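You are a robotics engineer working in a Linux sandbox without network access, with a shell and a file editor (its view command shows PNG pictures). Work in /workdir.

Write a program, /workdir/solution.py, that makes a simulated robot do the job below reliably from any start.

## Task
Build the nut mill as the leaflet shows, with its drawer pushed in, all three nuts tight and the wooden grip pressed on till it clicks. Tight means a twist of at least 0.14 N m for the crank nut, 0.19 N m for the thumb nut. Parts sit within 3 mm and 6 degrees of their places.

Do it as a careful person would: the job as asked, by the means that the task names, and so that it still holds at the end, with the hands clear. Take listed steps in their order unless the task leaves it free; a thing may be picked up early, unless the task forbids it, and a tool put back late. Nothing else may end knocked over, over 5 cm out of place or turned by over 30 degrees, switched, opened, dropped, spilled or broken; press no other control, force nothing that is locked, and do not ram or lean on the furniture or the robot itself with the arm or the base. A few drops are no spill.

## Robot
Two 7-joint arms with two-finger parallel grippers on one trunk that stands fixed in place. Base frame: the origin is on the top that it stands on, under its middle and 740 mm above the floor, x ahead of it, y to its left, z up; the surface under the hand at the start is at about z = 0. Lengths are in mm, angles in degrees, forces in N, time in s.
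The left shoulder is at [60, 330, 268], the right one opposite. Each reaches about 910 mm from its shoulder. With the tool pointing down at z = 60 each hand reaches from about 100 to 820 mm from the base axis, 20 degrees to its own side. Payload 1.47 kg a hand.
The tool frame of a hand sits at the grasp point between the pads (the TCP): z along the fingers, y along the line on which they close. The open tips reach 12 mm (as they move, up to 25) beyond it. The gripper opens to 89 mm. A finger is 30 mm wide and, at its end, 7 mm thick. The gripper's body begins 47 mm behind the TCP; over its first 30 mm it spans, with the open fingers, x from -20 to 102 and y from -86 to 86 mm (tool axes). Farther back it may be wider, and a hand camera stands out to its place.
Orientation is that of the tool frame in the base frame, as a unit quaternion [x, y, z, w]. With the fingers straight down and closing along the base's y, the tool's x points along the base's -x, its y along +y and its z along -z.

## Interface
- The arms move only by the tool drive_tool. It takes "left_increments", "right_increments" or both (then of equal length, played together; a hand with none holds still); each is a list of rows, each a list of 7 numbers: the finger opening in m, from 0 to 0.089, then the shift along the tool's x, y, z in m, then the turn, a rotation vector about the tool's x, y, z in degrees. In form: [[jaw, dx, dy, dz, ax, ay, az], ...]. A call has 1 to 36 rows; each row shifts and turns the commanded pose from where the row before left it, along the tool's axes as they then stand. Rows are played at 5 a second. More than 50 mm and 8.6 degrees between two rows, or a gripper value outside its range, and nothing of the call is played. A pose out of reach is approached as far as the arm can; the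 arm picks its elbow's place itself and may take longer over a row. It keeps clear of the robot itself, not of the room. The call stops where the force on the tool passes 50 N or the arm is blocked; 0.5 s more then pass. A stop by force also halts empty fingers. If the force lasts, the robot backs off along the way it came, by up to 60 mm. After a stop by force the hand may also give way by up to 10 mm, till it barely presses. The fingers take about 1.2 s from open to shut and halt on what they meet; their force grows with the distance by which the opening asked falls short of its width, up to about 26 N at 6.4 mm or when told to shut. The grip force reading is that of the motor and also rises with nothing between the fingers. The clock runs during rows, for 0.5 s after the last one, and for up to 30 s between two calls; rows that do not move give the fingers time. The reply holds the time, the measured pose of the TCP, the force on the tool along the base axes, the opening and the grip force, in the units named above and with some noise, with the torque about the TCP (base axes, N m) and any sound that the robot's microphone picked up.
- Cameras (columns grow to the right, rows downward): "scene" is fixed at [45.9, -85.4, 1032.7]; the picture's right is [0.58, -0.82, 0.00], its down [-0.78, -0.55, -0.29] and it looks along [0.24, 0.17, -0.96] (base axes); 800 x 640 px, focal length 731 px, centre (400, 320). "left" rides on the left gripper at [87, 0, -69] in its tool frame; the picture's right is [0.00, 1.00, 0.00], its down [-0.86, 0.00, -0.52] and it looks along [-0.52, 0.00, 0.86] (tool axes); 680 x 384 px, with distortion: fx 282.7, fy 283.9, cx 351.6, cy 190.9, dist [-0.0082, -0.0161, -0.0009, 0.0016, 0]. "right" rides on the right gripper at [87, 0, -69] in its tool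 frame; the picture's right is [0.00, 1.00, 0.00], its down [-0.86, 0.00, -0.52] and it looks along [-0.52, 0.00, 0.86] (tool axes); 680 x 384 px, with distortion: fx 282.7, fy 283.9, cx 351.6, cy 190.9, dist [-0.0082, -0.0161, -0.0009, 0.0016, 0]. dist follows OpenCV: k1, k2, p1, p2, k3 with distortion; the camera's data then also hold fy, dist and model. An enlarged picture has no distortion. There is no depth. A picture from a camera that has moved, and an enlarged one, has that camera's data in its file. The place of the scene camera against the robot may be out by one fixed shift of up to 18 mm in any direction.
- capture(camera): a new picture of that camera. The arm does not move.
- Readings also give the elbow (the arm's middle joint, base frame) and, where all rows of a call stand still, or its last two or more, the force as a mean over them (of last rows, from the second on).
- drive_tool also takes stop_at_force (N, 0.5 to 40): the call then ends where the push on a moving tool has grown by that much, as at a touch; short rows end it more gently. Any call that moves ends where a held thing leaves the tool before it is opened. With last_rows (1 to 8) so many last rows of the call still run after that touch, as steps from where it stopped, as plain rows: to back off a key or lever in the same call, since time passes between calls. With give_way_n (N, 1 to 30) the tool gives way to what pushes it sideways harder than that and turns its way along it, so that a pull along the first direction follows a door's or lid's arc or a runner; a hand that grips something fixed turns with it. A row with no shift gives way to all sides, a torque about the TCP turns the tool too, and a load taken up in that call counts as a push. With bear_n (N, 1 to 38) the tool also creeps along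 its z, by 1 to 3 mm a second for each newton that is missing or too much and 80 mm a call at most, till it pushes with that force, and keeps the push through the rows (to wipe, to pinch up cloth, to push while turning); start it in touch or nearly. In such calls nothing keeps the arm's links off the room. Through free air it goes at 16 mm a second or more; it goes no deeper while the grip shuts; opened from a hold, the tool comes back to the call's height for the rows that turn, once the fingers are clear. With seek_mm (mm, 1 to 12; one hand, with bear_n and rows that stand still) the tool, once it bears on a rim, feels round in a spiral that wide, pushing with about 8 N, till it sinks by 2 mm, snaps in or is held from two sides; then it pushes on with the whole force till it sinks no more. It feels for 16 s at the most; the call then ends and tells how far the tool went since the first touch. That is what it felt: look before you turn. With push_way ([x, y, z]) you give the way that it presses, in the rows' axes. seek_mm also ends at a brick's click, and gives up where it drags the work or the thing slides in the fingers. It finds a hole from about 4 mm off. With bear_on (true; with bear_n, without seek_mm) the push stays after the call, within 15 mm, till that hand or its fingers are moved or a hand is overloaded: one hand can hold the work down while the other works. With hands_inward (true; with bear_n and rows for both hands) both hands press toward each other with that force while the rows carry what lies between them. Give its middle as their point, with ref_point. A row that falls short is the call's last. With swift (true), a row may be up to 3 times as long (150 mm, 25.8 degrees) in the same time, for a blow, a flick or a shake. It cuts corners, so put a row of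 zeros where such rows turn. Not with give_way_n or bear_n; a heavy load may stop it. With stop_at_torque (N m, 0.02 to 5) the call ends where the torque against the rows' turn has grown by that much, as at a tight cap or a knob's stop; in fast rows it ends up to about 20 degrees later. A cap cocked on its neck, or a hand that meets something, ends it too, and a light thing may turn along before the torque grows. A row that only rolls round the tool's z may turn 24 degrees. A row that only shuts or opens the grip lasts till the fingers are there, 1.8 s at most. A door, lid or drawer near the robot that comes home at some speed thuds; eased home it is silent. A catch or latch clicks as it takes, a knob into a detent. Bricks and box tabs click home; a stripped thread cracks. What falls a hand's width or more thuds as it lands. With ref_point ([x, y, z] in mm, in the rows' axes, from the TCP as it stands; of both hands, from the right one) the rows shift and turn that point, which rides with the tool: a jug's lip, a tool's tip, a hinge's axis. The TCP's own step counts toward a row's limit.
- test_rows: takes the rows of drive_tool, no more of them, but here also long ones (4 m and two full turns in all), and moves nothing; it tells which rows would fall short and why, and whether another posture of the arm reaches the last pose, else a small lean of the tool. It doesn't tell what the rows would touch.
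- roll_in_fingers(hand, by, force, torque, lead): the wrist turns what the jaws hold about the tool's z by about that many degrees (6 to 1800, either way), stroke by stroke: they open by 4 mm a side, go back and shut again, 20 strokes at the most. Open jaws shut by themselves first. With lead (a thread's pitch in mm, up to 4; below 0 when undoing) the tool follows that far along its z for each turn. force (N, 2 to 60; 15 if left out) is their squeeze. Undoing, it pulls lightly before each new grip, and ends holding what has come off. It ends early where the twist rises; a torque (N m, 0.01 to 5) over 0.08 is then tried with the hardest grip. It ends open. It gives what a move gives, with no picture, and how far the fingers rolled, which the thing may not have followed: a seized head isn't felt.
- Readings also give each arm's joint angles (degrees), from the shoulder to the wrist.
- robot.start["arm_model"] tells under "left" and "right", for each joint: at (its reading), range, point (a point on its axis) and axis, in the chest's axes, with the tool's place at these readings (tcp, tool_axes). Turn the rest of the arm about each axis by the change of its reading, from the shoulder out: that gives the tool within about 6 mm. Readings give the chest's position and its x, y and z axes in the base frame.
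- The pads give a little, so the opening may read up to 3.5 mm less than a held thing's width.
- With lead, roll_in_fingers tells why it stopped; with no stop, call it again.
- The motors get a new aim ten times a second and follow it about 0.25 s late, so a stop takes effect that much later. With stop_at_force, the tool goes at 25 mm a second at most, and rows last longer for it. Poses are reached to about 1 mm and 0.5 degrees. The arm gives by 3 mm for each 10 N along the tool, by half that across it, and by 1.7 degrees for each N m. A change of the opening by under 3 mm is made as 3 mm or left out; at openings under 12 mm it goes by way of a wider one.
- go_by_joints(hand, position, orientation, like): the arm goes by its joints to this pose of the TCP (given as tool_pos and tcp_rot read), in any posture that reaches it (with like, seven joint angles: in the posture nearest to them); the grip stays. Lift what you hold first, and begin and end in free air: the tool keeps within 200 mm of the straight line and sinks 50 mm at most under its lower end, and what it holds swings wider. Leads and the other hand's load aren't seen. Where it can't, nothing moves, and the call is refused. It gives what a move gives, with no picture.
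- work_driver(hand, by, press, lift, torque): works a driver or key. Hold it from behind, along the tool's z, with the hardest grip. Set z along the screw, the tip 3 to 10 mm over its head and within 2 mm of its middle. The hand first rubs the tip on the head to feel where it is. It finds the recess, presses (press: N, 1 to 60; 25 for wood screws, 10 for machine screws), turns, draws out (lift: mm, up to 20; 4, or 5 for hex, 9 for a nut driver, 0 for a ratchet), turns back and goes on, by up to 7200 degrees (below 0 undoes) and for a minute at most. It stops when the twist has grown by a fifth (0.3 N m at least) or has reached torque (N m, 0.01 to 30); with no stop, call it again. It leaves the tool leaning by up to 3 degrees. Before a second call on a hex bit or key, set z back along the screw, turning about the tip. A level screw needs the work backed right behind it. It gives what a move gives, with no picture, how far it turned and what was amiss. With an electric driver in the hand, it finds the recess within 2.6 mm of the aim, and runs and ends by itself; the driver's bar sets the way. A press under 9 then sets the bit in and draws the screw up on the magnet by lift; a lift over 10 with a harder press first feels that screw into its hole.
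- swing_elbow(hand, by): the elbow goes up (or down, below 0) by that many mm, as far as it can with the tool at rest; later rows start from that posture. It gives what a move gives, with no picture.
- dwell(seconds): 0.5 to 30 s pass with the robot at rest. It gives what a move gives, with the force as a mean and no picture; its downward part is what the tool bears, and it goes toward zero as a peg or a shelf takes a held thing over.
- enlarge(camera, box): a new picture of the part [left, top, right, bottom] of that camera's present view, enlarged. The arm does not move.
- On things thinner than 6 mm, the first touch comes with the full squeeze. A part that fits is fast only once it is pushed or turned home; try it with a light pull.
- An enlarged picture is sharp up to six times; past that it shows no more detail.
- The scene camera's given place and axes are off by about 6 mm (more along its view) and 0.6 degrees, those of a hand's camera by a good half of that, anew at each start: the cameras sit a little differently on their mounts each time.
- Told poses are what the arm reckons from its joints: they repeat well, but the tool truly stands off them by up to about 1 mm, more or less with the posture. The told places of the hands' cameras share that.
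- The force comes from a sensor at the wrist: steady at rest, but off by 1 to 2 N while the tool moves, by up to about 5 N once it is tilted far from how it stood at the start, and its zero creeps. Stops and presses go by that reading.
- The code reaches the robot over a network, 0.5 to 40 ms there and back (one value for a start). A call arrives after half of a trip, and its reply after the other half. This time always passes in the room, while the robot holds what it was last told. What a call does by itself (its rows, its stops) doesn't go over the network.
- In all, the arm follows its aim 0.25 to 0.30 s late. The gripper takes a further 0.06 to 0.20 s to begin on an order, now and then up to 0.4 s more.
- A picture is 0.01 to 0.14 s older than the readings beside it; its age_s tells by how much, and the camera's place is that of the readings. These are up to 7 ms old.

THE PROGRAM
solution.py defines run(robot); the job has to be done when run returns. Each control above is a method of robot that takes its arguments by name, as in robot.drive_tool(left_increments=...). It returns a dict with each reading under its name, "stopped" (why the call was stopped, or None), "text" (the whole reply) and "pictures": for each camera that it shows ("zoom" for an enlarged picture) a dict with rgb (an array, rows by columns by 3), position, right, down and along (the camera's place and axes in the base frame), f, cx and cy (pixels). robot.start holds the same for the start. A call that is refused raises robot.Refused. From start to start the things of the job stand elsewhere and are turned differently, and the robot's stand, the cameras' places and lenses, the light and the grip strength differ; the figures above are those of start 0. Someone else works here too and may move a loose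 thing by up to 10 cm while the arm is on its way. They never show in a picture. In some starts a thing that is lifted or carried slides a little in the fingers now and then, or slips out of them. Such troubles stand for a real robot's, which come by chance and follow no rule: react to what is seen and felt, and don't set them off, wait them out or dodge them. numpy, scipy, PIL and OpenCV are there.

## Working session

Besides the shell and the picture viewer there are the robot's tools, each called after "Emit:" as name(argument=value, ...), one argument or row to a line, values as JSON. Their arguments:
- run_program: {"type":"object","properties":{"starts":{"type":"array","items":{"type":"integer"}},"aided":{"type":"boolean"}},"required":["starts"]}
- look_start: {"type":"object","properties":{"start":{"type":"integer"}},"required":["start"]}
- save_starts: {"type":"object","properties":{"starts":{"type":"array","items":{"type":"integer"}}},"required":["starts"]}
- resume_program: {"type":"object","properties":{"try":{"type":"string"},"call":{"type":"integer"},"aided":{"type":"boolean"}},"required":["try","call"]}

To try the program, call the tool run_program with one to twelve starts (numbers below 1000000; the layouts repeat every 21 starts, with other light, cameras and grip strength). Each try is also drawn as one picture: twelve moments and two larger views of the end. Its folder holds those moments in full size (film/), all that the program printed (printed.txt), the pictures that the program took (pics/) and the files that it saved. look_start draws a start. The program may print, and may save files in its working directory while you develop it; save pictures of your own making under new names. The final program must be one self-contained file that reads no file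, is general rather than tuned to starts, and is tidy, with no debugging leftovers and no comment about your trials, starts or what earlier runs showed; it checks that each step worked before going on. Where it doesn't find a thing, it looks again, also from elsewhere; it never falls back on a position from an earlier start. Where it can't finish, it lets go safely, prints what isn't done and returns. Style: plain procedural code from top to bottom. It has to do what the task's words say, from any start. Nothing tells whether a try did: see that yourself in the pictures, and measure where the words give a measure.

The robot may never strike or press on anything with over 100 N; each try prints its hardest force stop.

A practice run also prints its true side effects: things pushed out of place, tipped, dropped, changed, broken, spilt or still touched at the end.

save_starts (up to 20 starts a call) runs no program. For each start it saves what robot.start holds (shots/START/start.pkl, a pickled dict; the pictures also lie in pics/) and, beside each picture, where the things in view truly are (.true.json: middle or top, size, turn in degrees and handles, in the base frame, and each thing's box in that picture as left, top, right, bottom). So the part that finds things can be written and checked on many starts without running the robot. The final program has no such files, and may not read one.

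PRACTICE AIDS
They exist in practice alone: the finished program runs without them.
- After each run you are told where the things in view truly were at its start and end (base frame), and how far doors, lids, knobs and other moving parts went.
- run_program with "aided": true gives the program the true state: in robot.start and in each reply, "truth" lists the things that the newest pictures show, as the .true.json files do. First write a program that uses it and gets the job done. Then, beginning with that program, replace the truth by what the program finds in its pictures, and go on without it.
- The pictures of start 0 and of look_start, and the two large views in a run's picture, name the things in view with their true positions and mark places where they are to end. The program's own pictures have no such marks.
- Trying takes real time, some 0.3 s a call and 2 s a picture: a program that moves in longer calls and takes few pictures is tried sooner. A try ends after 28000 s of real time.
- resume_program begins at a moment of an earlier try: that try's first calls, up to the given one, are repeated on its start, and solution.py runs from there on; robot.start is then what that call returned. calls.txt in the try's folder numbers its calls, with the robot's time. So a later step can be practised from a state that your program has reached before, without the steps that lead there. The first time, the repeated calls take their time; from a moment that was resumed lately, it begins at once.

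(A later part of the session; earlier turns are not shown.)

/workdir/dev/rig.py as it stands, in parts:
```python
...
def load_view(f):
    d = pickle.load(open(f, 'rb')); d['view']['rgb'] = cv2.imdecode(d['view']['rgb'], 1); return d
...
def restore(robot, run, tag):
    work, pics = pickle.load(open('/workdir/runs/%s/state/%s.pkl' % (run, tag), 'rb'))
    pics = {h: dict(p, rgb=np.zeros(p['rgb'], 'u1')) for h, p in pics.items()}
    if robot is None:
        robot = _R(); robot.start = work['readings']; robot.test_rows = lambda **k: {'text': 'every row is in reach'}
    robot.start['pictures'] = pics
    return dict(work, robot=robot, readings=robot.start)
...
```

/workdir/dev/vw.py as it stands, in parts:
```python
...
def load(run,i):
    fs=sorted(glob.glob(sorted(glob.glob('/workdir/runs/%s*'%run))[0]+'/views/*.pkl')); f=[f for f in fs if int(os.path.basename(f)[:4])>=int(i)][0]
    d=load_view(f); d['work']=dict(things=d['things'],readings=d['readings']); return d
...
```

```bash
cd /workdir; cat src/58_survey.py src/43_things.py; sed -n '/^# The helper/,$p' src/70_siting.py | head -80; grep -n "^def \|^[A-Z_]* = " src/70_siting.py
```

```text
# ---------------------------------------------------------------------------------------------
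# Surveying the table
# ---------------------------------------------------------------------------------------------

# Where the left hand looks from (x, y, heading, pitch); the right one mirrors them.
STATIONS = ((400, 100, -34, 0), (420, 100, -34, 40), (450, 330, 0, 40), (400, 560, 25, 30), (340, 520, 25, 0), (390, 330, 0, 0))
# Scores of a close look: one that settles the matter, and the least that is acted on.
SURE, FAINT = 0.33, 0.19


def begin(robot):
    """All that the program knows, as it stands at the start."""
    start = robot.start
    work = {'robot': robot, 'readings': start, 'things': {}, 'heard': '', 'surveys': 0, 'searched': {}, 'tried': set(), 'mishaps': [], 'builder': None,
            'clutter': np.zeros((0, 4)), 'first clutter': np.zeros((0, 4)), 'kept free': np.zeros((0, 4)), 'table': None,
            'jaw': {}, 'shoulder': {}, 'ranges': {}, 'mount': {}, 'lens': {}, 'light': {}}
    note_pose(work, 'mast', np.eye(4))
    for hand, base in zip(HANDS, ('arm base 1', 'arm base 2')):
        tool, picture = tool_pose(work, hand), start['pictures'][hand]
        axes = camera_axes(picture)
        work['jaw'][hand] = WIDEST
        work['shoulder'][hand] = np.add(start['chest position'], start['arm_model'][hand]['point'][0])
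        work['ranges'][hand] = np.array(start['arm_model'][hand]['range'])
        work['mount'][hand] = pose_at(axes=tool[:3, :3].T @ axes)
        work['lens'][hand] = pose_at(axes.T @ (picture['position'] - tool[:3, 3]))
        work['light'][hand] = light_in(picture['rgb'])
        note_pose(work, base, flat_pose(*work['shoulder'][hand][:2]), 9)
    return work


def tour(work):
    """Wide views of the whole table, from somewhat different places each time."""
    views, dice = [], np.random.default_rng(work['surveys'])
    if work['table'] is None:
        views = [look_wide(work, hand) for hand in HANDS]
        find_table(work, views)
    else:
        for hand in HANDS:
            park(work, hand)
    for hand in HANDS[::-1]:
        if not held_by(work, hand):
            work['jaw'][hand] = WIDEST
        for place in STATIONS:
            change = dice.uniform(-1, 1, 4) * (40, 60, 25, 10) * (work['surveys'] > 0)
            if travel(work, hand, station(hand, *(place + change))):
                views.append(look_wide(work, hand))
        park(work, hand)
    work['surveys'] += 1
    return views


def go_to_see(work, hand, points, heading, place):
    """Turns the camera toward the heading, at a place that is told from the points' top and turns with it."""
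    top, cloud = np.append(points[:, :2].mean(0), points[:, 2].max()), obstacles(work)
    poses = [pose_at(top + spin((0, 0, heading)) @ place + higher * UP, tool_axes(heading)) for higher in (0, 60, 120)]
    return any(awkwardness(work, hand, pose, work['jaw'][hand], cloud) < 5 and travel(work, hand, pose) for pose in poses)


def look_from(work, hand, name, heading, place):
    box = corners(shape_of(name), pose_of(work, name), 8)
    return look(work, hand, box) if go_to_see(work, hand, box, heading, place) else None


def fly_round(work, hand):
    """Views of the mill from above, with the camera on different sides and at two heights."""
    out = bearing(pose_of(work, 'body')[:3, 3] - work['shoulder'][hand])
    places = ((-40, 0, 50), (0, 40, 110), (-60, -30, 50), (0, -40, 110), (20, 0, 50))
    views = [look_from(work, hand, 'body', out + roll, place) for roll, place in zip((-140, -70, 0, 70, 140), places)]
    return [view for view in views if view]


def find_front(work, hand):
    """Turns the body's axes so that the side with the slot, which bears bright letters, is at -y."""
    pose, turn = pose_of(work, 'body'), yaw_of(tool_pose(work, hand))
    sides = [(side, yaw_of(pose) + 90 * side + aside) for aside in (0, 25, -25, 50, -50) for side in (-1, 1)]
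    for side, heading in sorted(sides[:2], key=lambda option: abs(wrap(option[1] - turn))) + sides[2:]:
        view = look_from(work, hand, 'body', heading, (105, 0, 40))
        if view:
            letters = np.stack(np.meshgrid(np.r_[-65:-35, 35:65], [54 * side], np.r_[24:37], indexing='ij'), -1)[:, 0]
            red = sample(view['rgb'], project(view, carry(pose, letters))[0])[..., 0] / view['light'][0] + 0.02
            contrast = np.percentile(red, 93) / np.percentile(red, 30)
            log('   front', side, contrast)
            if (contrast > 1.9) == (side > 0):
                note_pose(work, 'body', pose @ turned((0, 0, 180)))
            return
    raise RuntimeError('neither side of the mill can be looked at')


def set_up(work, views):
    """Chooses the hand that builds, and calibrates both cameras."""
    mill = pose_of(work, 'body')[:3, 3]
    builder = min(HANDS, key=lambda hand: np.linalg.norm(mill - work['shoulder'][hand]))
    find_leaflets(work, views)
    calibrate(work, builder, ['body', 'board'], views + fly_round(work, builder))
    calibrate(work, other_hand(builder), ['body', 'board'], views)
    find_table(work, views)
    find_leaflets(work, views)
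    find_front(work, builder)
    work['builder'] = builder
    log('   lens', *(work['lens'][h][:3, 3] for h in HANDS), 'body', P(pose_of(work, 'body')), 'table', work['table'].ravel())


def views_of(work, box):
    """Close views of a box, from up to three sides."""
    views = []
    for hand in sorted(HANDS, key=lambda hand: np.linalg.norm(box.mean(0) - work['shoulder'][hand])):
        if len(views) < 2 and not held_by(work, hand):
            out, work['jaw'][hand] = bearing(box.mean(0) - work['shoulder'][hand]), WIDEST
            park(work, other_hand(hand))
            for roll, ahead in ((0, 20), (110, 20), (-110, 20), (0, 100), (60, -30), (-60, -30), (160, 60), (-160, 60)):
                if len(views) < 3 and go_to_see(work, hand, box, out + roll, (ahead, 0, 55)):
                    views.append(look(work, hand, box))
    return views


def examine(work, name, rough):
    """Looks from near how the part lies at or beside that pose; gives a score and the pose."""
    kind, form = kind_of(name), shape_of(name)
    middle, reach = middle_of(form, rough), np.linalg.norm(form['high'] - form['low']) / 2 + 20
    box = np.array(list(product(middle[0] + (-reach, reach), middle[1] + (-reach, reach), np.add(extent(form, rough), 8)[:, 2])))
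    views = views_of(work, box)
    offers = [pose_from_near(work, kind, middle, views)]
    if offers[0][0] < SURE:
        images = [unexplained(work, view, but=grounds_for(kind)) for view in views]
        places = likely_places(kind, level_cells(middle[:2] - 90, middle[:2] + 90, middle[2]), views, images, 1)
        offers += [pose_from_near(work, kind, place, views) for place in places]
    log('   examined', name, P(rough), len(views), [('%.2f' % score, score and P(pose)) for score, pose in offers])
    return best_of(offer for offer in offers if offer[0] and not overlaps(work, name, offer[1]))


def search(work, name, views):
    """Looks closely at the few places where the views hint at the missing part, at those seen before last."""
    kind, images, found = kind_of(name), [unexplained(work, view) for view in views], []
    offers = offers_for(work, kind, SHAPES[kind], views, images) + offers_for_fallen(work, kind, views, images)
    offers = [(score, pose, middle_of(SHAPES[kind], pose)) for score, pose in offers if score > 0.06 and not overlaps(work, name, pose)]
    searched, before = work['searched'].setdefault(name, []), len(work['searched'].get(name, ()))

    def worth(offer):
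        times = [np.linalg.norm(offer[2] - place) < 20 for place in searched]
        return offer[0] * 0.5 ** sum(times) * (not any(times[before:]))

    log('   offers', name, [('%.2f' % o[0], P(o[1])) for o in best_first(offers)[:6]])
    while len(found) < 4 and best_of(found)[0] < SURE and any(map(worth, offers)):
        _, pose, middle = max(offers, key=worth)
        searched.append(middle)
        found.append(examine(work, name, pose))
    score, pose = best_of(found)
    if score > (FAINT if before else SURE - 0.05):
        note_pose(work, name, pose, 1)


def survey(work):
    """Looks the whole table over and brings all that is known of it up to date."""
    views, first = tour(work), not work['builder']
    if first:
        find_table(work, views)
    find_stand(work, 'body', views)
    find_stand(work, 'board', views)
    if first:
        set_up(work, views)
    for name in loose_parts(work) + riders(work, 'board'):
        if not still_there(work, name, views):
            del work['things'][name]
    if first:
        find_parts(work, views)
    find_clutter(work, views)
    missing = [name for name in PARTS if name not in work['things']]
    for name in missing:
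        search(work, name, views)
    if missing:
        find_clutter(work, views)
    if first:
        work['first clutter'] = work['clutter'].copy()
# ---------------------------------------------------------------------------------------------
# What is known of the things: each stands at a pose, sits on another, or is in a hand
# ---------------------------------------------------------------------------------------------

def pose_of(work, name):
    thing = work['things'][name]
    if 'hand' in thing:
        return tool_pose(work, thing['hand']) @ thing['in hand']
    return pose_of(work, thing['on']) @ thing['seat'] if 'on' in thing else thing['pose']


def note_pose(work, name, pose, doubt=0):
    parent = work['things'].get(name, {}).get('on')
    place = {'on': parent, 'seat': inverse(pose_of(work, parent)) @ pose} if parent else {'pose': pose}
    work['things'][name] = dict(place, doubt=doubt)


def riders(work, name):
    return [other for other, thing in work['things'].items() if thing.get('on') == name]


def built(work, name):
    return name in riders(work, 'body')


def loose_parts(work):
    return [name for name in PARTS if 'pose' in work['things'].get(name, {})]


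def held_by(work, hand):
    return next((name for name, thing in work['things'].items() if thing.get('hand') == hand), None)


def hold_on(work, name):
    """The pose of the tool in the axes of the part that it holds."""
    return inverse(work['things'][name]['in hand'])


def form_of(work, name):
    """A thing's shape, together with the parts that sit on it."""
    return dict(shape_of(name), fitted=[(shape_of(other), work['things'][other]['seat']) for other in riders(work, name)])


def things_near(work, place, name):
    """The shapes and poses of the things that may hide some of the named one at that place."""
    return [(shape_of(other), pose_of(work, other)) for other in work['things'] if other not in (name, *riders(work, name))
            and distance_to(shape_of(other), carry(inverse(pose_of(work, other)), [place]))[0] < 130]


def neighbours(work, name):
    return things_near(work, pose_of(work, name)[:3, 3], name)


def obstacles(work, leave_out=()):
    """Points (x, y, z, doubt) on everything that stands on the table."""
    points = [work['clutter']]
    for name, thing in work['things'].items():
        if name not in leave_out and 'hand' not in thing:
            skin = carry(pose_of(work, name), surface(shape_of(name)))
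            points.append(np.c_[skin, np.full(len(skin), thing['doubt'])])
    return np.vstack(points)
5:PLINTH = block(-80, 80, -65, 65, 0, 6)
6:RUNWAY = block(-47, 47, -178, -65, 0, 6)
7:DRAWER_WAY = (flat_pose(0, -114, 12.5), flat_pose(0, -59, 12.5))
8:TRAIL = 120
11:FORKS = {'pin': (189.5, 80, (0,), 6, 26), 'grip': (181.5, 90, (-90, 90), 13, 66)}
14:def drag_outcome(side, vector):
24:DRAGS = [(side, vector, drag_outcome(side, vector)) for side in (-1, 1) for angle in (0, 45, -45, 100, -100)
28:def border_of(area):
32:def pushing_poses(y):
37:def forks(work, part, crank, cloud):
51:def fork_cost(work, part, crank, cloud):
55:def drawer_hold_suits(work, mill, hold, cloud):
59:def hands_can_work(work, mill, cloud):
70:def plan_drags(work):
127:def drag(work, side, vector):
156:def in_the_way(work, area, margin):
163:def site_mill(work):
```

```bash
cd /workdir; cat src/70_siting.py; grep -n "50 N\|passes\|force on the tool pass\|backs\|backed" runs/044_start99/log.txt | cut -c1-260 | head; sed -n '/#786 down/,/MISHAP/p' runs/044_start99/log.txt | cut -c1-220;  sed -n '/STEP press_grip 1050/,/#1066/p' runs/044_start99/log.txt | cut -c1-220; grep -n "#106[0-9]\|#1070" runs/044_start99/log.txt | cut -c1-400
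```

```text
# ---------------------------------------------------------------------------------------------
# Giving the mill room: it is dragged by its posts till every step can be done on it
# ---------------------------------------------------------------------------------------------

PLINTH = block(-80, 80, -65, 65, 0, 6)
RUNWAY = block(-47, 47, -178, -65, 0, 6)
DRAWER_WAY = (flat_pose(0, -114, 12.5), flat_pose(0, -59, 12.5))
TRAIL = 120
# How the helper's fingers go round the crank's pin, and over and under its grip: height, pitch,
# rolls, how far the grasp point stays before the pin, and opening.
FORKS = {'pin': (189.5, 80, (0,), 6, 26), 'grip': (181.5, 90, (-90, 90), 13, 66)}


def drag_outcome(side, vector):
    """How the mill moves, in its own axes, when a post is dragged: it trails like a cart."""
    post, back, poses = np.array([side * POST_X, 0.0, 0]), np.array([-side, 0.0, 0]), []
    for _ in range(10):
        trailing, post = post + TRAIL * back, post + vector / 10
        back = (trailing - post) / np.linalg.norm(trailing - post)
        poses.append(flat_pose(*(post + POST_X * back)[:2], 0, bearing(-side * back)))
    return poses[4::5]


DRAGS = [(side, vector, drag_outcome(side, vector)) for side in (-1, 1) for angle in (0, 45, -45, 100, -100)
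         for vector in [spin((0, 0, angle)) @ (side * 45, 0, 0)]]


def border_of(area):
    return frame(area['low'][0], area['high'][0], area['low'][1], area['high'][1], 0)[::4, :3]


def pushing_poses(y):
    """Tool poses, in the mill's axes, with the edge of the shut fingers toward the drawer's knob."""
    return [holding_pose((0, y, 21), 0, heading, 0) for heading in (90, 270)]


def forks(work, part, crank, cloud):
    """The poses, each after its cost, in which the helper's fingers stand on both sides of that part of the crank."""
    helper, pin, (z, pitch, rolls, back, opening) = other_hand(work['builder']), carry(crank, (CRANK_THROW, 0, 0)), FORKS[part]
    shoulder, options = work['shoulder'][helper], []
    for aside, roll in product((0, -15, 15, -30, 30), rolls):
        heading = yaw_of(crank) + 180 + aside
        if abs(wrap(heading - bearing(pin - shoulder))) < 55:
            pose = pose_at((*pin[:2], z), tool_axes(heading, pitch)) @ flat_pose(0, 0, -back, roll)
            folded = max(240 - np.linalg.norm((carry(pose, (0, 0, -300)) - shoulder)[:2]), 0)
            cost = max(awkwardness(work, helper, pose @ pose_at((0, 0, out)), opening, cloud) for out in (0, -50))
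            options.append((cost + folded / 40 + abs(aside) / 40, pose))
    return ranked(options, lambda option: option[0])


def fork_cost(work, part, crank, cloud):
    return min((cost for cost, _ in forks(work, part, crank, cloud)), default=np.inf)


def drawer_hold_suits(work, mill, hold, cloud):
    return all(fits(work, work['builder'], mill @ pose @ hold, gape_for('drawer', hold), cloud, 50) for pose in DRAWER_WAY)


def hands_can_work(work, mill, cloud):
    """Whether the hands have the room and the reach for the drawer and the nuts with the mill at that pose."""
    hand = work['builder']
    nuts = [[mill @ holding_pose((x, 0, 138), 26, heading, 0) for heading in range(0, 360, 45)] for x in (-POST_X, POST_X)]
    return (any(drawer_hold_suits(work, mill, hold, cloud) for hold in upright_holds('drawer', 0))
            and any(fits(work, hand, mill @ pose, 0, cloud, 50) for pose in pushing_poses(-140))
            and all(hand_room(work, pose, 35, cloud) > 4 for poses in nuts for pose in poses)
            and all(any(awkwardness(work, hand, pose, 35, cloud) < 4 for pose in poses) for poses in nuts)
            and any(fork_cost(work, 'pin', mill @ turned((0, 0, yaw)), cloud) < 5 for yaw in range(0, 360, 30)))


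def plan_drags(work):
    """The fewest drags that give the mill room, as a list of indices into DRAGS."""
    loose = loose_parts(work)
    cloud = obstacles(work, ['body', *loose])
    low, middle, high = (gap_map(work, cloud[cloud[:, 2] >= z]) for z in (0, 125, 210))
    centres = np.array([middle_of(shape_of(name), pose_of(work, name)) for name in loose])
    sizes = np.array([np.linalg.norm((shape_of(name)['high'] - shape_of(name)['low'])[:2]) / 2.4 for name in loose])
    posts = np.array([(-POST_X, 0, 0), (POST_X, 0, 0)])

    def spots(mills, points):
        return np.einsum('nij,kj->nki', mills[:, :3, :3], points) + mills[:, None, :3, 3]

    def gap(grid, mills, points):
        return grid[cell_of(work, spots(mills, points))].min(1)

    def reach(mills, hand, points):
        return np.linalg.norm((spots(mills, points) - work['shoulder'][hand])[..., :2], axis=-1)

    def swept(mills, area):
        local = np.einsum('nji,nkj->nki', mills[:, :2, :2], centres[:, :2] - mills[:, None, :2, 3])
        beyond = np.maximum(area['low'][:2] - local, local - area['high'][:2])
        return np.linalg.norm(beyond.clip(0), axis=-1) < sizes + 15

    def roomy(mills, spare):
        near = reach(mills, work['builder'], posts)
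        return ((gap(low, mills, border_of(RUNWAY)) > 4 + spare) & (gap(high, mills, posts) > 116 + spare)
                & (near.min(1) > 255 + spare) & (near.max(1) < 610 - spare)
                & (reach(mills, other_hand(work['builder']), posts).mean(1) < 940 - spare))

    mills, plans, cleared = pose_of(work, 'body')[None], [[]], np.zeros((1, len(loose)), bool)
    best, least, seen = None, np.inf, set()
    while len(mills) and len(plans[0]) < min(least, 12):
        costs = len(plans[0]) + 1.5 * (cleared | swept(mills, RUNWAY)).sum(1) * bool(plans[0])
        costs[~roomy(mills, 14 if plans[0] else 0)] = np.inf
        for i in np.argsort(costs)[:12]:
            if costs[i] < least and hands_can_work(work, mills[i], cloud):
                best, least = plans[i], costs[i]
        onward, room = [], np.minimum(gap(low, mills, border_of(PLINTH)) - 1, 16)
        for number, (side, _, (half, whole)) in enumerate(DRAGS):
            post, ends = posts[[(side + 1) // 2]], mills @ whole
            able = (gap(low, mills @ half, border_of(PLINTH)) >= room) & (gap(low, ends, border_of(PLINTH)) >= room)
            for at in (mills, ends):
                able &= (gap(middle, at, post) > 55) & (np.abs(reach(at, work['builder'], post)[:, 0] - 440) < 240)
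            more = cleared | swept(mills @ half, PLINTH) | swept(ends, PLINTH)
            onward += [(more[i].sum(), ends[i], plans[i] + [number], more[i]) for i in np.flatnonzero(able)]
        fresh = []
        for _, mill, plan, more in sorted(onward, key=lambda option: option[0]):
            key = (round(mill[0, 3] / 18), round(mill[1, 3] / 18), round(yaw_of(mill) / 12))
            if key not in seen:
                seen.add(key)
                fresh.append((mill, plan, more))
        mills, plans, cleared = np.array([f[0] for f in fresh]), [f[1] for f in fresh], np.array([f[2] for f in fresh])
    if best is None:
        raise RuntimeError('there is no place to work on the mill')
    return best


def drag(work, side, vector):
    hand, mill = work['builder'], pose_of(work, 'body')
    cloud, others, way = obstacles(work), obstacles(work, ['body']), mill[:3, :3] @ vector
    holds = [holding_pose((side * POST_X, 0, 80), 8, bearing(vector) + heading, 0) for heading in ANY_WAY]

    def cost(hold):
        return (awkwardness(work, hand, mill @ hold, 22, cloud, 80) + awkwardness(work, hand, shifted(mill @ hold, way), 22, others, 80)
                + 3 * abs(hold[:3, 0] @ vector) / np.linalg.norm(vector))

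    work['jaw'][hand] = 22
    for hold in ranked(holds, cost)[:5]:
        if travel(work, hand, shifted(mill @ hold, 85 * UP), [mill @ hold, shifted(mill @ hold, way)]):
            break
    else:
        raise RuntimeError('the post cannot be reached')
    expect(work, hand, 'body', 6, 5)
    mill = pose_of(work, 'body')
    settle(work, hand, shifted(mill @ hold, 70 * UP), 0.5)
    if push_to(work, hand, mill @ hold, 6) > 3:
        raise RuntimeError('something is in the way of the fingers at the post')
    set_jaw(work, hand, 0)
    short = push_to(work, hand, shifted(mill @ hold, way), 32)
    show(work, hand, 'dragged %.1f' % short)
    set_jaw(work, hand, 22)
    rise(work, hand, 100)
    note_pose(work, 'body', mill @ drag_outcome(side, vector * (1 - short / np.linalg.norm(vector)))[-1], 5)
    expect(work, hand, 'body', 18, 15)


def in_the_way(work, area, margin):
    """The loose parts within the margin of some points of the table."""
    gaps = gap_map(work, area)
    return [name for name in loose_parts(work)
            if gaps[cell_of(work, carry(pose_of(work, name), surface(shape_of(name))))].min() < margin]


def site_mill(work):
    """Drags the mill to where it has room, and clears the drawer's way into it."""
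    for _ in range(40):
        plan, mills = plan_drags(work), [pose_of(work, 'body')]
        for number in plan:
            mills += [mills[-1] @ pose for pose in DRAGS[number][2]]
        area = np.vstack([carry(mill, surface(shape([PLINTH]))) for mill in mills[1:]] + [carry(mills[-1], surface(shape([RUNWAY])))])
        work['kept free'] = np.c_[area, np.zeros(len(area))]
        blockers = [name for name in in_the_way(work, area, 14 if plan else 6) if plan or name != 'drawer']
        log('   plan', plan, 'to', P(mills[-1]), 'blockers', blockers)
        if blockers:
            move_aside(work, blockers[0])
        elif plan:
            park(work, other_hand(work['builder']))
            drag(work, *DRAGS[plan[0]][:2])
        else:
            return
    raise RuntimeError('the mill does not get to where it has room')
31:   #119 drive_tool: stopped in row 4 (left hand): the force on the tool passed its limit at 50 N (the readings are from after the stop); the commanded pose is now the measured one
#786 down crank nut short -1.1 t1209 [338.2 486.2 204.8] h101 F [1.9, -0.7, 2.2] op 21.1 cpu145
   no route right [264.1 384.8 199.2] y71.6 t100.0
MISHAP the crank cannot be held
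STEP press_grip 1050 MB 286
   crank [338.2 485.2 158. ] y-128.5 t0.2 0.74
   refused right [265.7 367.9 301.5] y-23.5 t90.0 [ 65.4  40.7  18.  104.9  14.9 -57.7  70. ] it found no way there; nothing moved
   #1066 drive_tool: stopped in row 10 (left hand): the force on the tool changed by as much as was asked; the commanded pose now lies on the row's line, as far along as the tool got
306:   #1066 drive_tool: stopped in row 10 (left hand): the force on the tool changed by as much as was asked; the commanded pose now lies on the row's line, as far along as the tool got
307:#1066 pressed 27.7 t1686 [291.6 425.2 228.7] h30 F [-0.4, -0.8, 3.7] op 0.0 cpu187
308:   #1070 drive_tool: stopped in row 11 (left hand): the force on the tool changed by as much as was asked; the commanded pose now lies on the row's line, as far along as the tool got
309:#1070 pressed 40.7 t1692 [292.5 424.8 227.7] h30 F [-0.7, -1.2, 5.8] op 0.0 cpu187
```

```bash
cd /workdir; sed -n 20,45p runs/044_start99/log.txt | cut -c1-200; sed -n 112,124p runs/044_start99/calls.txt; grep -c "passed its limit" runs/04[0-4]*/log.txt | grep -v ":0"
```

```text
   found thumb nut 2 [612.1 153.2  -0. ] y0.0 t0.0 0.34
   found hopper [379.6 772.4   0. ] y0.0 t0.0 0.32
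   found crank nut [161.  123.3  -0. ] y0.0 t0.0 0.29
   found grip [108.7 251.9   9.5] y179.8 t82.0 0.25
STEP fit_drawer 98 MB 273
   plan [2, 4] to [361.  472.2  -0. ] y-109.9 t0.0 blockers []
   measure body [327.8 438.5  -0. ] y-75.6 t0.0 moved [-0.1 -0.   0. ] -0.1 score ['0.64']
#107 dragged 6.0 t129 [332.2 528.9 101.7] h-31 F [-7.9, -10.1, 0.4] op 7.7 cpu72
   measure body [333.1 470.3   0. ] y-88.9 t0.0 moved [-3. -0.  0.] -1.7 score ['0.66']
   plan [2] to [351.2 504.    0. ] y-102.0 t0.0 blockers []
   measure body [333.3 470.3   0. ] y-88.9 t0.0 moved [0.2 0.  0. ] 0.0 score ['0.63']
   #119 drive_tool: stopped in row 4 (left hand): the force on the tool passed its limit at 50 N (the readings are from after the stop); the commanded pose is now the measured one
#119 dragged 42.1 t146 [333.9 530.7 104.3] h-44 F [0.1, 0.8, -0.2] op 7.7 cpu74
   measure body [333.2 472.4   0. ] y-90.2 t0.0 moved [-1.1 -0.  -0. ] -0.3 score ['0.64']
   plan [2] to [352.  505.7   0. ] y-103.3 t0.0 blockers []
   measure body [333.3 472.7   0. ] y-90.1 t0.0 moved [0.1 0.3 0. ] 0.1 score ['0.62']
   #129 drive_tool: stopped in row 7 (left hand): the force on the tool changed by as much as was asked; the commanded pose now lies on the row's line, as far along as the tool got
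#129 dragged 25.8 t161 [346.  545.4 103.5] h-45 F [4.8, 6.3, -0.2] op 7.7 cpu76
   measure body [338.5 487.4   0. ] y-97.1 t0.0 moved [-2.3  0.7  0. ] -0.9 score ['0.61']
   plan [] to [338.5 487.4   0. ] y-97.1 t0.0 blockers ['crank']
   measure crank [210.5 440.1   0.1] y-151.3 t0.6 moved [-0.1  0.3  0.1] 0.0 score ['0.79']
#150 gripped crank t189 [187.2 427.6  30.8] h-151 F [0.7, -0.5, 0.2] op 19.9 cpu78
   held crank [-0.  0.  0.] 0.70
   slid? crank [-0.   0.1  0.1] [-0.1  0.   0. ] ['1.56', '1.56', '1.56', '1.25', '1.25'] 
#160 set down crank short 0.9 [263.3 172.4   0. ] y-95.0 t0.0 t204 [262.1 145.7  31.4] h-95 F [0.5, 0.1, -1.6] op 19.9 cpu79
   plan [] to [338.5 487.4   0. ] y-97.1 t0.0 blockers []
112 136.0 s test_rows
113 136.0 s enlarge
114 137.3 s drive_tool
115 138.3 s drive_tool
116 139.2 s drive_tool
117 143.2 s drive_tool
118 144.8 s drive_tool
119 146.1 s drive_tool
120 147.4 s drive_tool
121 150.0 s drive_tool
122 150.0 s enlarge
123 152.3 s go_by_joints
124 152.4 s test_rows
runs/044_start99/log.txt:1
```

```bash
cd /workdir; grep -h "dragged" runs/0{3[5-9],4}*/log.txt | awk '{print}' | sed 's/t[0-9]* \[[^]]*\]//' | cut -c1-90 | sort -k3 -n -r | head -24; grep -h "dragged" runs/0{3[5-9],4}*/log.txt | wc -l
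```

```text
#119 dragged 42.1  h-44 F [0.1, 0.8, -0.2] op 7.7 cpu74
#116 dragged 41.4  h-32 F [1.2, 9.7, 0.2] op 7.6 cpu70
#193 dragged 40.0  h9 F [-4.4, 10.2, -0.1] op 7.6 cpu80
#117 dragged 39.8  h5 F [-7.6, 7.4, 0.6] op 7.6 cpu73
#106 dragged 39.8  h-30 F [-0.5, 7.8, -0.3] op 7.6 cpu68
#107 dragged 38.4  h8 F [-3.7, 5.6, 0.1] op 7.6 cpu71
#140 dragged 37.7  h9 F [-4.2, 11.3, -0.1] op 7.6 cpu74
#130 dragged 37.0  h-33 F [0.3, 7.4, 0.0] op 7.6 cpu72
#136 dragged 33.3  h4 F [-3.1, -9.8, 2.3] op 7.4 cpu50
#150 dragged 30.5  h9 F [-4.2, 11.2, -0.2] op 7.6 cpu76
#230 dragged 28.8  h10 F [-3.8, 9.4, 0.0] op 7.6 cpu84
#129 dragged 25.8  h-45 F [4.8, 6.3, -0.2] op 7.7 cpu76
#130 dragged 21.7  h4 F [-3.9, -5.6, 2.2] op 7.6 cpu65
#244 dragged 21.1  h10 F [-1.7, 10.3, 0.0] op 7.6 cpu85
#147 dragged 6.7  h-10 F [3.7, 6.8, -0.4] op 7.4 cpu52
#137 dragged 6.6  h99 F [-15.5, -2.6, 7.6] op 7.7 cpu80
#107 dragged 6.0  h-31 F [-7.9, -10.1, 0.4] op 7.7 cpu72
#148 dragged 5.9  h34 F [5.4, -11.8, 0.8] op 7.6 cpu81
#147 dragged 5.7  h51 F [-8.9, 7.6, 1.4] op 7.7 cpu82
#98 dragged 5.4  h-9 F [5.8, 7.1, 0.1] op 7.6 cpu72
#188 dragged 5.3  h-61 F [8.9, 5.3, -0.5] op 7.4 cpu55
#97 dragged 5.2  h113 F [-12.0, -3.0, 4.6] op 7.6 cpu69
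#124 dragged 5.0  h-15 F [4.6, 5.8, -0.2] op 7.5 cpu73
#707 dragged 4.9  h69 F [7.9, -5.2, -0.1] op 7.6 cpu341
45
```

```bash
cd /workdir; sed -n '/STEP crank 6/,/STEP press_grip/p' runs/044_start98/log.txt | grep -v 'rolled \|still there\|CHECKPOINT' | cut -c1-170; grep -n "STEP" runs/044_start98/log.txt | tail -12
```

```text
STEP crank 659 MB 270
   measure crank [325.9  84.7   2.4] y81.9 t4.4 moved [ 0.9 -1.  -0. ] 0.3 score ['0.75']
#669 gripped crank t1182 [331.9 140.2  31. ] h-97 F [0.3, -0.3, 0.3] op 19.9 cpu130
   held crank [ 0.1 -0.1 -0. ] 0.67
   slid? crank [ 1.1 -0.1  1.9] [ 0.1 -3.4 -0.1] ['0.71', '1.23', '1.23', '1.24', '1.24'] 
   slid? crank [-0.1 -0.1  0.3] [ 0.3 -0.4  0.1] ['1.40', '1.38', '1.38', '1.42', '1.42'] 
#682 set down crank short -0.3 [595.8 126.    0. ] y115.0 t0.0 t1196 [571.5 177.3  30.8] h-65 F [0.7, -0.1, 0.1] op 19.9 cpu132
   measure crank [595.6 126.1  -0.1] y115.0 t0.2 moved [-0.2  0.  -0.1] 0.0 score ['0.77']
#698 gripped crank t1212 [583.3 151.6  26.8] h-65 F [0.6, -0.1, 0.0] op 19.9 cpu133
   held crank [ 0.1 -0.1  0. ] 0.69
   peek [  0.5  -0.3 -40.2]
   aim tip [342.2 467.   57. ] y-70.6 t0.0 moved [-0.5 -0.4  0. ] -4.3 0.53
   slid? crank [-0.  -0.1  0.2] [-0.3 -0.  -0.1] ['1.30', '1.33', '1.33', '1.37', '1.37'] 
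#714 down crank short 0.6 t1229 [352.7 440.7 187.1] h109 F [-0.4, -0.5, 4.1] op 19.9 cpu134
   seated crank [ 1.4  0.5 -3. ] tilt 0.7 0.19 1.00
   seated crank [ 0.2 -0.5 -1.1] tilt 0.3 0.14 0.70
   seated crank [ 0.4  0.3 -1.6] tilt 1.0 0.35 1.00
STEP crank nut 721 MB 270
   crank [342.5 467.2 157.9] y-68.6 t6.1 0.57
   measure crank nut [170.6 160.7   0. ] y0.0 t0.0 moved [ 0.  -0.9 -0. ] 0.0 score ['0.70']
#739 gripped crank nut t1260 [170.6 160.8  28.6] h-120 F [0.3, 0.0, 0.1] op 21.7 cpu137
   held crank nut [ 0.3 -0.2  0.1] 0.59
   peek [ 0.5  0.4 -6.3]
   aim tip [343.2 466.2  57. ] y-69.6 t0.0 moved [ 1.  -0.8 -0. ] -0.0 0.56
   slid? crank nut [-0.  0. -0.] [ 0.  0. -0.] ['1.20', '1.00', '1.00', '1.00', '1.00'] 
#752 down crank nut short -1.2 t1272 [343.5 466.4 204.4] h95 F [0.6, 0.8, 2.0] op 21.3 cpu139
#769 fork short -0.1 t1296 [369.7 391.  190.3] h81 F [-1.0, -0.5, -0.4] op 25.5 cpu141
   #824 roll_in_fingers: stopped: the twist at the wrist rose to the torque asked for
   seated crank nut [ 0.1 -0.5 -3.4] tilt 0.0 0.35 1.00
STEP grip 841 MB 270
   crank [344.1 465.7 157.9] y-71.6 t0.3 0.58
   measure grip [ 90.  444.1   9.5] y-143.4 t82.0 moved [-2.5  1.7  0. ] 5.0 score ['0.54']
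#855 gripped grip t1559 [ 63.7 445.9  32.5] h127 F [0.1, 0.0, 0.0] op 39.2 cpu146
   held grip [0.1 0.  0. ] 0.35
   slid? grip [ 0.  -0.1  0.1] [-0.  0.  0.] ['1.19', '1.16', '1.16', '0.99', '0.99'] 
#863 set down grip short 0.5 [200.  542.7  10.5] y37.1 t85.0 t1568 [192.  561.4  39.3] h26 F [0.2, -0.7, 0.7] op 39.9 cpu148
   examined grip [200.  542.7  10.5] y37.1 t85.0 3 [('0.55', '[198.2 542.1   9. ] y64.8 t82.5')]
   measure grip [197.8 542.3   9. ] y64.6 t82.5 moved [-0.4  0.2 -0. ] -0.2 score ['0.77']
#885 gripped grip t1610 [184.2 569.   28.9] h117 F [0.3, -0.1, 0.2] op 25.5 cpu158
   held grip [ 0.2 -0.1  0.1] 0.57
   peek [39.9 -0.2 -5.2]
   aim pin [344.7 465.  158. ] y-71.6 t0.0 moved [ 0.6 -0.7  0. ] -0.0 0.76
   slid? grip [ 0.2  0.  -0.4] [ 0.  -0.1  0. ] ['1.31', '1.32', '1.32', '1.05', '1.05'] 
#902 down grip short -2.0 t1628 [376.9 379.1 201.2] h114 F [0.1, -0.1, 0.2] op 25.5 cpu160
   seated grip [ 0.4  0.1 -3.3] tilt 0.0 0.41 1.00
STEP press_grip 905 MB 270
123:STEP thumb nut 1 433 MB 270
156:STEP thumb nut 2 521 MB 270
182:STEP bush 599 MB 270
192:STEP collar 629 MB 270
203:STEP crank 659 MB 270
221:STEP crank nut 721 MB 270
249:STEP grip 841 MB 270
266:STEP press_grip 905 MB 270
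274:STEP point_crank 950 MB 270
281:STEP make_safe 970 MB 270
282:STEP park 970 MB 270
283:STEP park 971 MB 270
```

```bash
cd /workdir; ls runs/044_start98/views | awk -F'[_.]' '$1>=640 && $1<=970' | tr '\n' ' '; python - <<'E'
import cv2,numpy as np
ims=[cv2.imread('/workdir/runs/044_start98/film/'+f) for f in ('08_1120s.png','09_1310s.png','10_1537s.png','11_1748s.png')]
print(ims[0].shape)
cv2.imwrite('/workdir/dev/m.png',np.vstack([np.hstack(ims[:2]),np.hstack(ims[2:])]))
E
```

```text
0641.pkl 0647.pkl 0650.pkl 0659.pkl 0666.pkl 0670.pkl 0678.pkl 0681.pkl 0687.pkl 0699.pkl 0705.pkl 0708.pkl 0717.pkl 0719.pkl 0721.pkl 0723.pkl 0729.pkl 0740.pkl 0747.pkl 0750.pkl 0825.pkl 0843.pkl 0849.pkl 0856.pkl 0862.pkl 0869.pkl 0871.pkl 0873.pkl 0879.pkl 0886.pkl 0893.pkl 0896.pkl 0905.pkl 0910.pkl 0920.pkl 0952.pkl 0961.pkl 0970.pkl (400, 640, 3)
```

View /workdir/dev/m.png

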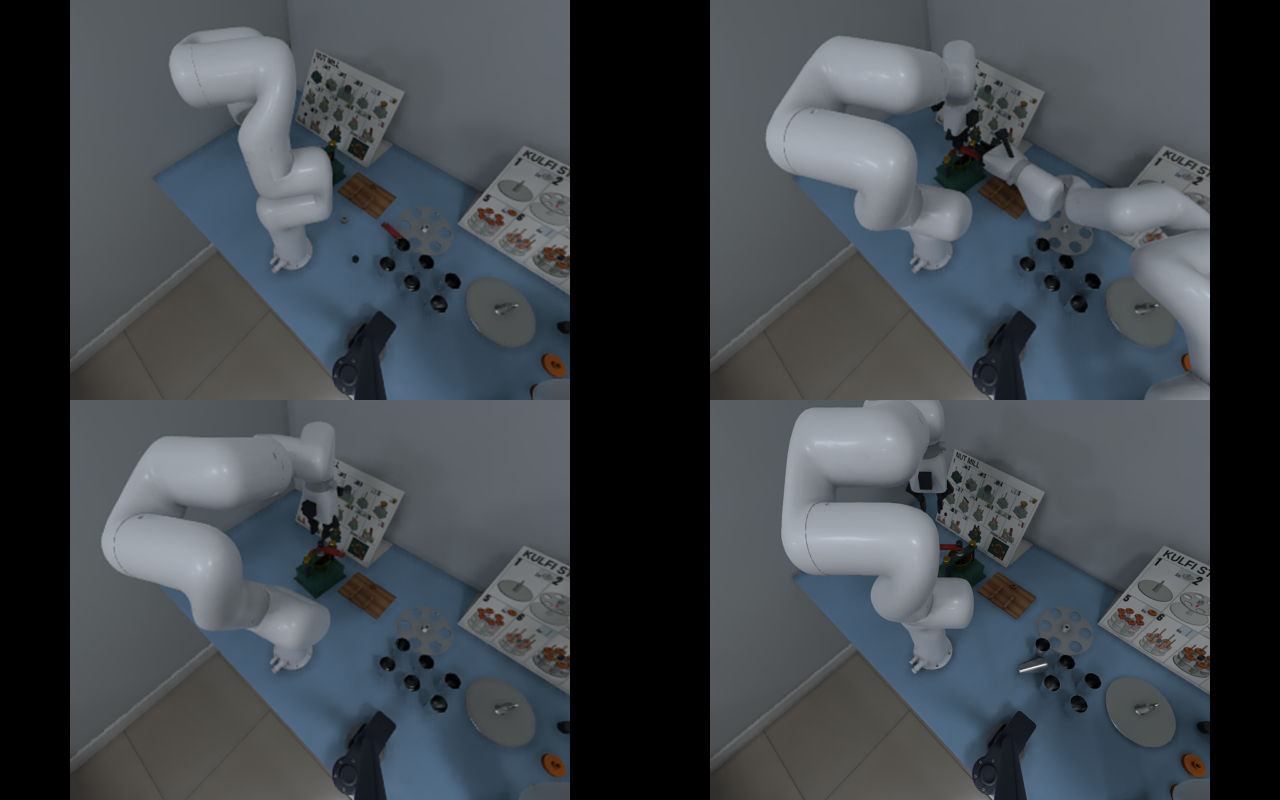

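```bash
cd /workdir; sed -n '/STEP press_grip/,$p' runs/044_start98/log.txt | cut -c1-200; sed -n '905,975p' runs/044_start98/calls.txt | awk '{printf "%s %s %s | ", $1,$2,$4}'; echo; ls runs/044_start98/state; ls shots | tr '\n' ' '; cat dev/rig.py
```

```text
STEP press_grip 905 MB 270
   crank [344.6 468.  158. ] y-71.7 t0.1 0.57
#916 turned -60 t1651 [294.  411.5 214.2] h15 F [-0.4, -0.7, 0.2] op 25.5 cpu163
   crank [343.  466.6 158. ] y-132.0 t0.0 0.47
#936 fork short 0.4 t1682 [285.8 398.3 181.7] h-27 F [-0.2, 0.6, 0.1] op 65.5 cpu166
   #937 drive_tool: heard: snap
#938 pinched t1690 [285.9 398.5 182.5] h-27 F [-0.9, 0.2, 2.3] op 50.0 cpu166
CHECKPOINT step15 call 950
STEP point_crank 950 MB 270
   crank [343.  466.7 158. ] y-131.7 t0.2 0.62
#957 turned -100 t1728 [295.5 526.  214.1] h30 F [-0.6, 0.4, 0.2] op 25.9 cpu171
   crank [341.6 469.8 158. ] y135.3 t0.2 0.43
#966 turned -7 t1740 [294.2 528.8 213.6] h45 F [0.8, -2.5, -4.0] op 25.5 cpu172
   crank [341.8 469.9 158. ] y128.8 t0.2 0.52
CHECKPOINT step16 call 970
STEP make_safe 970 MB 270
STEP park 970 MB 270
STEP park 971 MB 270
905 1631.2 enlarge | 906 1633.4 go_by_joints | 907 1635.1 go_by_joints | 908 1636.8 go_by_joints | 909 1637.6 go_by_joints | 910 1637.7 enlarge | 911 1641.2 go_by_joints | 912 1642.2 drive_tool | 913 1642.2 test_rows | 914 1645.2 drive_tool | 915 1646.7 drive_tool | 916 1650.7 drive_tool | 917 1652.1 drive_tool | 918 1653.9 drive_tool | 919 1654.9 go_by_joints | 920 1654.9 enlarge | 921 1658.3 go_by_joints | 922 1661.5 go_by_joints | 923 1663.6 go_by_joints | 924 1665.0 go_by_joints | 925 1666.3 go_by_joints | 926 1668.1 go_by_joints | 927 1669.8 go_by_joints | 928 1671.6 go_by_joints | 929 1674.4 go_by_joints | 930 1675.2 go_by_joints | 931 1676.8 drive_tool | 932 1676.8 test_rows |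 933 1677.8 drive_tool | 934 1678.7 drive_tool | 935 1679.7 drive_tool | 936 1682.3 drive_tool | 937 1688.0 drive_tool | 938 1690.0 dwell | 939 1691.4 drive_tool | 940 1692.8 drive_tool | 941 1695.6 go_by_joints | 942 1697.2 go_by_joints | 943 1698.7 go_by_joints | 944 1700.1 go_by_joints | 945 1701.5 go_by_joints | 946 1703.2 go_by_joints | 947 1705.7 go_by_joints | 948 1707.5 go_by_joints | 949 1709.5 go_by_joints | 950 1711.0 go_by_joints | 951 1713.0 go_by_joints | 952 1713.0 enlarge | 953 1716.7 go_by_joints | 954 1716.7 test_rows | 955 1719.7 drive_tool | 956 1721.2 drive_tool | 957 1728.1 drive_tool | 958 1729.2 drive_tool | 959 1731.0 drive_tool | 960 1732.0 go_by_joints | 961 1732.1 enlarge | 962 1735.0 go_by_joints | 963 1735.0 test_rows | 964 1737.8 drive_tool | 965 1739.3 drive_tool | 966 1740.5 drive_tool | 967 1742.3 drive_tool | 968 1744.0 drive_tool | 969 1745.1 go_by_joints | 970 1745.1 enlarge | 971 1747.9 go_by_joints | 
step1.pkl
step10.pkl
step11.pkl
step12.pkl
step13.pkl
step14.pkl
step15.pkl
step16.pkl
step2.pkl
step3.pkl
step4.pkl
step5.pkl
step6.pkl
step7.pkl
step8.pkl
step9.pkl
0 1 10 11 12 13 14 15 16 17 18 19 2 3 4 5 6 7 8 9 """Dev rig: loads src/*.py into one namespace, logs calls, keeps views, checkpoints."""
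import os
for _v in ('OMP_NUM_THREADS','OPENBLAS_NUM_THREADS'): os.environ[_v]='1'
import resource, glob, pickle, time, sys, traceback
for _f in sorted(glob.glob('/workdir/src/[0-9]*.py')): exec(compile(open(_f).read(), _f, 'exec'))
cv2.setNumThreads(1)
np.set_printoptions(precision=1, suppress=True, linewidth=200)
LOG = None
def log(*a):
    global LOG
    if LOG is None: LOG = open('log.txt', 'a', buffering=1)
    print(*a, file=LOG)
_call, _look, _look_wide, _attempt = call, look, look_wide, attempt
T0 = time.time(); CAP = 3300
def call(work, control, **k):
    if time.time() - T0 > CAP: raise SystemExit('real time cap')
    r = _call(work, control, **k); work['calls'] = work.get('calls', 0) + 1
    if r.get('truth') and control == 'enlarge': work['truth'] = r['truth']
    if control == 'test_rows' and 'every row' not in r['text']: log('   test_rows:', r['text'][:200].replace('\n', ' '))
    for l in r['text'].split('\n'):
        if control not in ('test_rows', 'enlarge', 'capture') and not l.startswith(('left_', 'right_', 'chest', 'time', 'stops so far', 'head pan', 'hardest press', 'fingers rolled', 'strokes', 'left joints', 'right joints')) and l.strip() and ('changed by as much' not in l or k.get('stop_at_force', 0) > 10): log('   #%d %s:' % (work['calls'], control), l[:230])
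    return r
def keep(work, v, tag=''):
    v['id'] = work['calls']; os.makedirs('views', exist_ok=True)
    jpg = cv2.imencode('.jpg', v['rgb'], [cv2.IMWRITE_JPEG_QUALITY, 96, cv2.IMWRITE_JPEG_SAMPLING_FACTOR, cv2.IMWRITE_JPEG_SAMPLING_FACTOR_444])[1]
    pickle.dump(dict(view=dict(v, rgb=jpg), things=work['things'], lens=work['lens'], readings={k: x for k, x in work['readings'].items() if k.endswith(('pos', 'rot', 'opening'))}), open('views/%04d%s.pkl' % (work['calls'], tag), 'wb'))
    return v
def load_view(f):
    d = pickle.load(open(f, 'rb')); d['view']['rgb'] = cv2.imdecode(d['view']['rgb'], 1); return d
def look(work, hand, points): return keep(work, _look(work, hand, points))
def look_wide(work, hand): return keep(work, _look_wide(work, hand), 'w')
def truth_of(work, name):
    f, p = shape_of(name), pose_of(work, name); lo, hi = extent(f, p); m = (lo + hi) / 2
    c = [np.array(o['centre']) - m for o in work.get('truth', ()) if KINDS.get(o['name']) == kind_of(name)]
    h = work['things'][name].get('hand'); A = tool_pose(work, h)[:3, :3] if h else np.eye(3)
    return 'true %s' % (A.T @ min(c, key=np.linalg.norm)) if c else ''
def attempt(work, step, *a):
    log('STEP', getattr(step, '__name__', None) or step.keywords['name'], work.get('calls', 0), 'MB', resource.getrusage(0).ru_maxrss // 1024)
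    try: return _attempt(work, step, *a)
    except BaseException:
        log(traceback.format_exc()); checkpoint(work, 'crash'); raise
def show(work, hand, tag=''):
    r = work['readings']; p = tool_pose(work, hand)
    log('#%d' % work.get('calls', 0), tag, 't%.0f' % r['time'], p[:3, 3], 'h%.0f' % bearing(p[:3, 0]), 'F', r[hand + '_wrist_force'], 'op', r[hand + '_opening'], 'cpu%.0f' % time.process_time())
def P(p): return None if p is None else '%s y%.1f t%.1f' % (p[:3, 3], bearing(p[:3, 0]), angle_between(p[:3, 2], (0, 0, 1)))
def checkpoint(work, tag):
    os.makedirs('state', exist_ok=True)
    d = {k: v for k, v in work.items() if k != 'robot'}; d['readings'] = {k: v for k, v in work['readings'].items() if k != 'pictures'}
    pics = {h: dict(p, rgb=p['rgb'].shape) for h, p in work['robot'].start['pictures'].items()}
    pickle.dump((d, pics), open('state/%s.pkl' % tag, 'wb'))
    log('CHECKPOINT', tag, 'call', work.get('calls', 0))
class _R:
    class Refused(Exception): pass
def restore(robot, run, tag):
    work, pics = pickle.load(open('/workdir/runs/%s/state/%s.pkl' % (run, tag), 'rb'))
    pics = {h: dict(p, rgb=np.zeros(p['rgb'], 'u1')) for h, p in pics.items()}
    if robot is None:
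        robot = _R(); robot.start = work['readings']; robot.test_rows = lambda **k: {'text': 'every row is in reach'}
    robot.start['pictures'] = pics
    return dict(work, robot=robot, readings=robot.start)
def draw(v, items, s=1.5, gain=1.5, others=()):
    im = cv2.resize(np.clip(v['rgb'][:, :, ::-1] * float(gain), 0, 255).astype('u1'), None, fx=s, fy=s, interpolation=cv2.INTER_CUBIC)
    for i, (form, pose) in enumerate(items):
        for p in visible_edges(form, pose, v, [*others, *items[:i], *items[i + 1:]])[1]:
            cv2.circle(im, tuple(np.round(((p + .5) * s - .5) * 16).astype(int)), 16, [(0, 0, 255), (0, 255, 0), (255, 0, 255)][i % 3], -1, cv2.LINE_AA, 4)
    return im
KINDS = {'mill body': 'body', 'meal drawer': 'drawer', 'burr ring': 'ring', 'cone shaft': 'shaft', 'brass hopper': 'hopper', 'bridge bar': 'bar', 'nylon bush': 'bush', 'knurled collar': 'collar', 'crank arm': 'crank', 'long spacer': 'spacer', 'wooden grip': 'grip', 'crank nut': 'crank nut', 'thumb nut': 'thumb nut', 'parts board': 'board'}
```

```bash
cd /workdir; ls shots/14 shots/14/pics; cat > dev/t27.py <<'E'
exec(open('/workdir/dev/rig.py').read())
import json
LOG=sys.stdout
w=restore(None,'044_start98','step14')
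d=load_view('/workdir/runs/044_start98/views/0920.pkl'); w['things']=d['things']
tr=json.load(open(glob.glob('/workdir/shots/14/pics/*scene.true.json')[0]))
tr=tr if isinstance(tr,list) else tr.get('things')
for o in tr:
    if 'mould' in o['name']:
        c=np.array(o['centre']); cl=w['clutter']; n=cl[np.linalg.norm(cl[:,:2]-c[:2],axis=1)<22]
        print(o['name'],c,o['size'],len(n),n[:,2].max() if len(n) else None, n[:,3].max() if len(n) else None)
print(w['readings']['right_joint angles'],w['readings']['right_tool_pos'], w['table'])
E
python dev/t27.py
```

```text
shots/14:
pics
start.pkl

shots/14/pics:
000_left.json
000_left.png
000_left.true.json
000_right.json
000_right.png
000_right.true.json
000_scene.json
000_scene.png
000_scene.true.json
[-41.3, -25.6, -0.2, 129.7, 0.0, 76.0, -1.7] [319.8, -560.0, 299.7] [[-100. -665.]
 [ 700.  975.]]
```

```bash
cd /workdir; python - <<'E'
import json
tr=json.load(open('/workdir/shots/14/pics/000_scene.true.json'))
print(type(tr), list(tr)[:5] if isinstance(tr,dict) else '')
L=tr if isinstance(tr,list) else [v for v in tr.values() if isinstance(v,list)][0]
for o in L: print({k:v for k,v in o.items() if k not in('box',)})
E
```

```text
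<class 'dict'> ['time_s', 'things']
{'name': 'mill body', 'centre': [275.0, 472.0, 73.0], 'size': [160.0, 130.0, 146.0], 'yaw': -172.0, 'tilt': 0, 'foot_top_z': [0.0, 146.0]}
{'name': 'meal drawer', 'centre': [174.0, 698.0, 19.0], 'size': [55.0, 107.0, 38.0], 'yaw': 88.0, 'tilt': 0, 'foot_top_z': [0.0, 38.0]}
{'name': 'burr ring', 'centre': [219.0, 836.0, 12.0], 'size': [48.0, 48.0, 24.0], 'yaw': -99.0, 'tilt': 0, 'foot_top_z': [0.0, 24.0]}
{'name': 'cone shaft', 'centre': [440.0, 285.0, 73.0], 'size': [29.0, 29.0, 124.0], 'yaw': -90.0, 'tilt': 0, 'foot_top_z': [11.0, 135.0]}
{'name': 'brass hopper', 'centre': [374.0, 683.0, 26.0], 'size': [85.0, 85.0, 52.0], 'yaw': 92.0, 'tilt': 0, 'foot_top_z': [0.0, 52.0]}
{'name': 'bridge bar', 'centre': [395.0, 285.0, 23.0], 'size': [142.0, 24.0, 10.0], 'yaw': -90.0, 'tilt': 0, 'foot_top_z': [18.0, 28.0]}
{'name': 'nylon bush', 'centre': [282.0, 660.0, 5.0], 'size': [24.0, 23.0, 10.0], 'yaw': 22.0, 'tilt': 0, 'foot_top_z': [0.0, 10.0]}
{'name': 'knurled collar', 'centre': [259.0, 278.0, 8.0], 'size': [28.0, 27.0, 15.0], 'yaw': 159.0, 'tilt': 0, 'foot_top_z': [0.0, 15.0]}
{'name': 'crank arm', 'centre': [330.0, 123.0, 18.0], 'size': [97.0, 20.0, 32.0], 'yaw': 82.0, 'tilt': 5, 'foot_top_z': [0.0, 36.0]}
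{'name': 'long spacer', 'centre': [375.0, 765.0, 30.0], 'size': [20.0, 19.0, 60.0], 'yaw': -74.0, 'tilt': 0, 'foot_top_z': [0.0, 60.0]}
{'name': 'long spacer', 'centre': [287.0, 577.0, 30.0], 'size': [20.0, 19.0, 60.0], 'yaw': -6.0, 'tilt': 0, 'foot_top_z': [0.0, 60.0]}
{'name': 'wooden grip', 'centre': [75.0, 431.0, 12.0], 'size': [26.0, 26.0, 40.0], 'yaw': 98.0, 'tilt': 81, 'foot_top_z': [-7.0, 31.0]}
{'name': 'crank nut', 'centre': [170.0, 161.0, 9.0], 'size': [22.0, 22.0, 18.0], 'yaw': -20.0, 'tilt': 0, 'foot_top_z': [0.0, 18.0]}
{'name': 'thumb nut', 'centre': [124.0, 483.0, 9.0], 'size': [26.0, 26.0, 18.0], 'yaw': 136.0, 'tilt': 0, 'foot_top_z': [0.0, 18.0]}
{'name': 'thumb nut', 'centre': [283.0, 193.0, 9.0], 'size': [26.0, 26.0, 18.0], 'yaw': 178.0, 'tilt': 0, 'foot_top_z': [0.0, 18.0]}
{'name': 'six-hole deck', 'centre': [414.0, 52.0, 11.0], 'size': [184.0, 184.0, 22.0], 'yaw': -91.0, 'tilt': 0, 'foot_top_z': [0.0, 22.0]}
```

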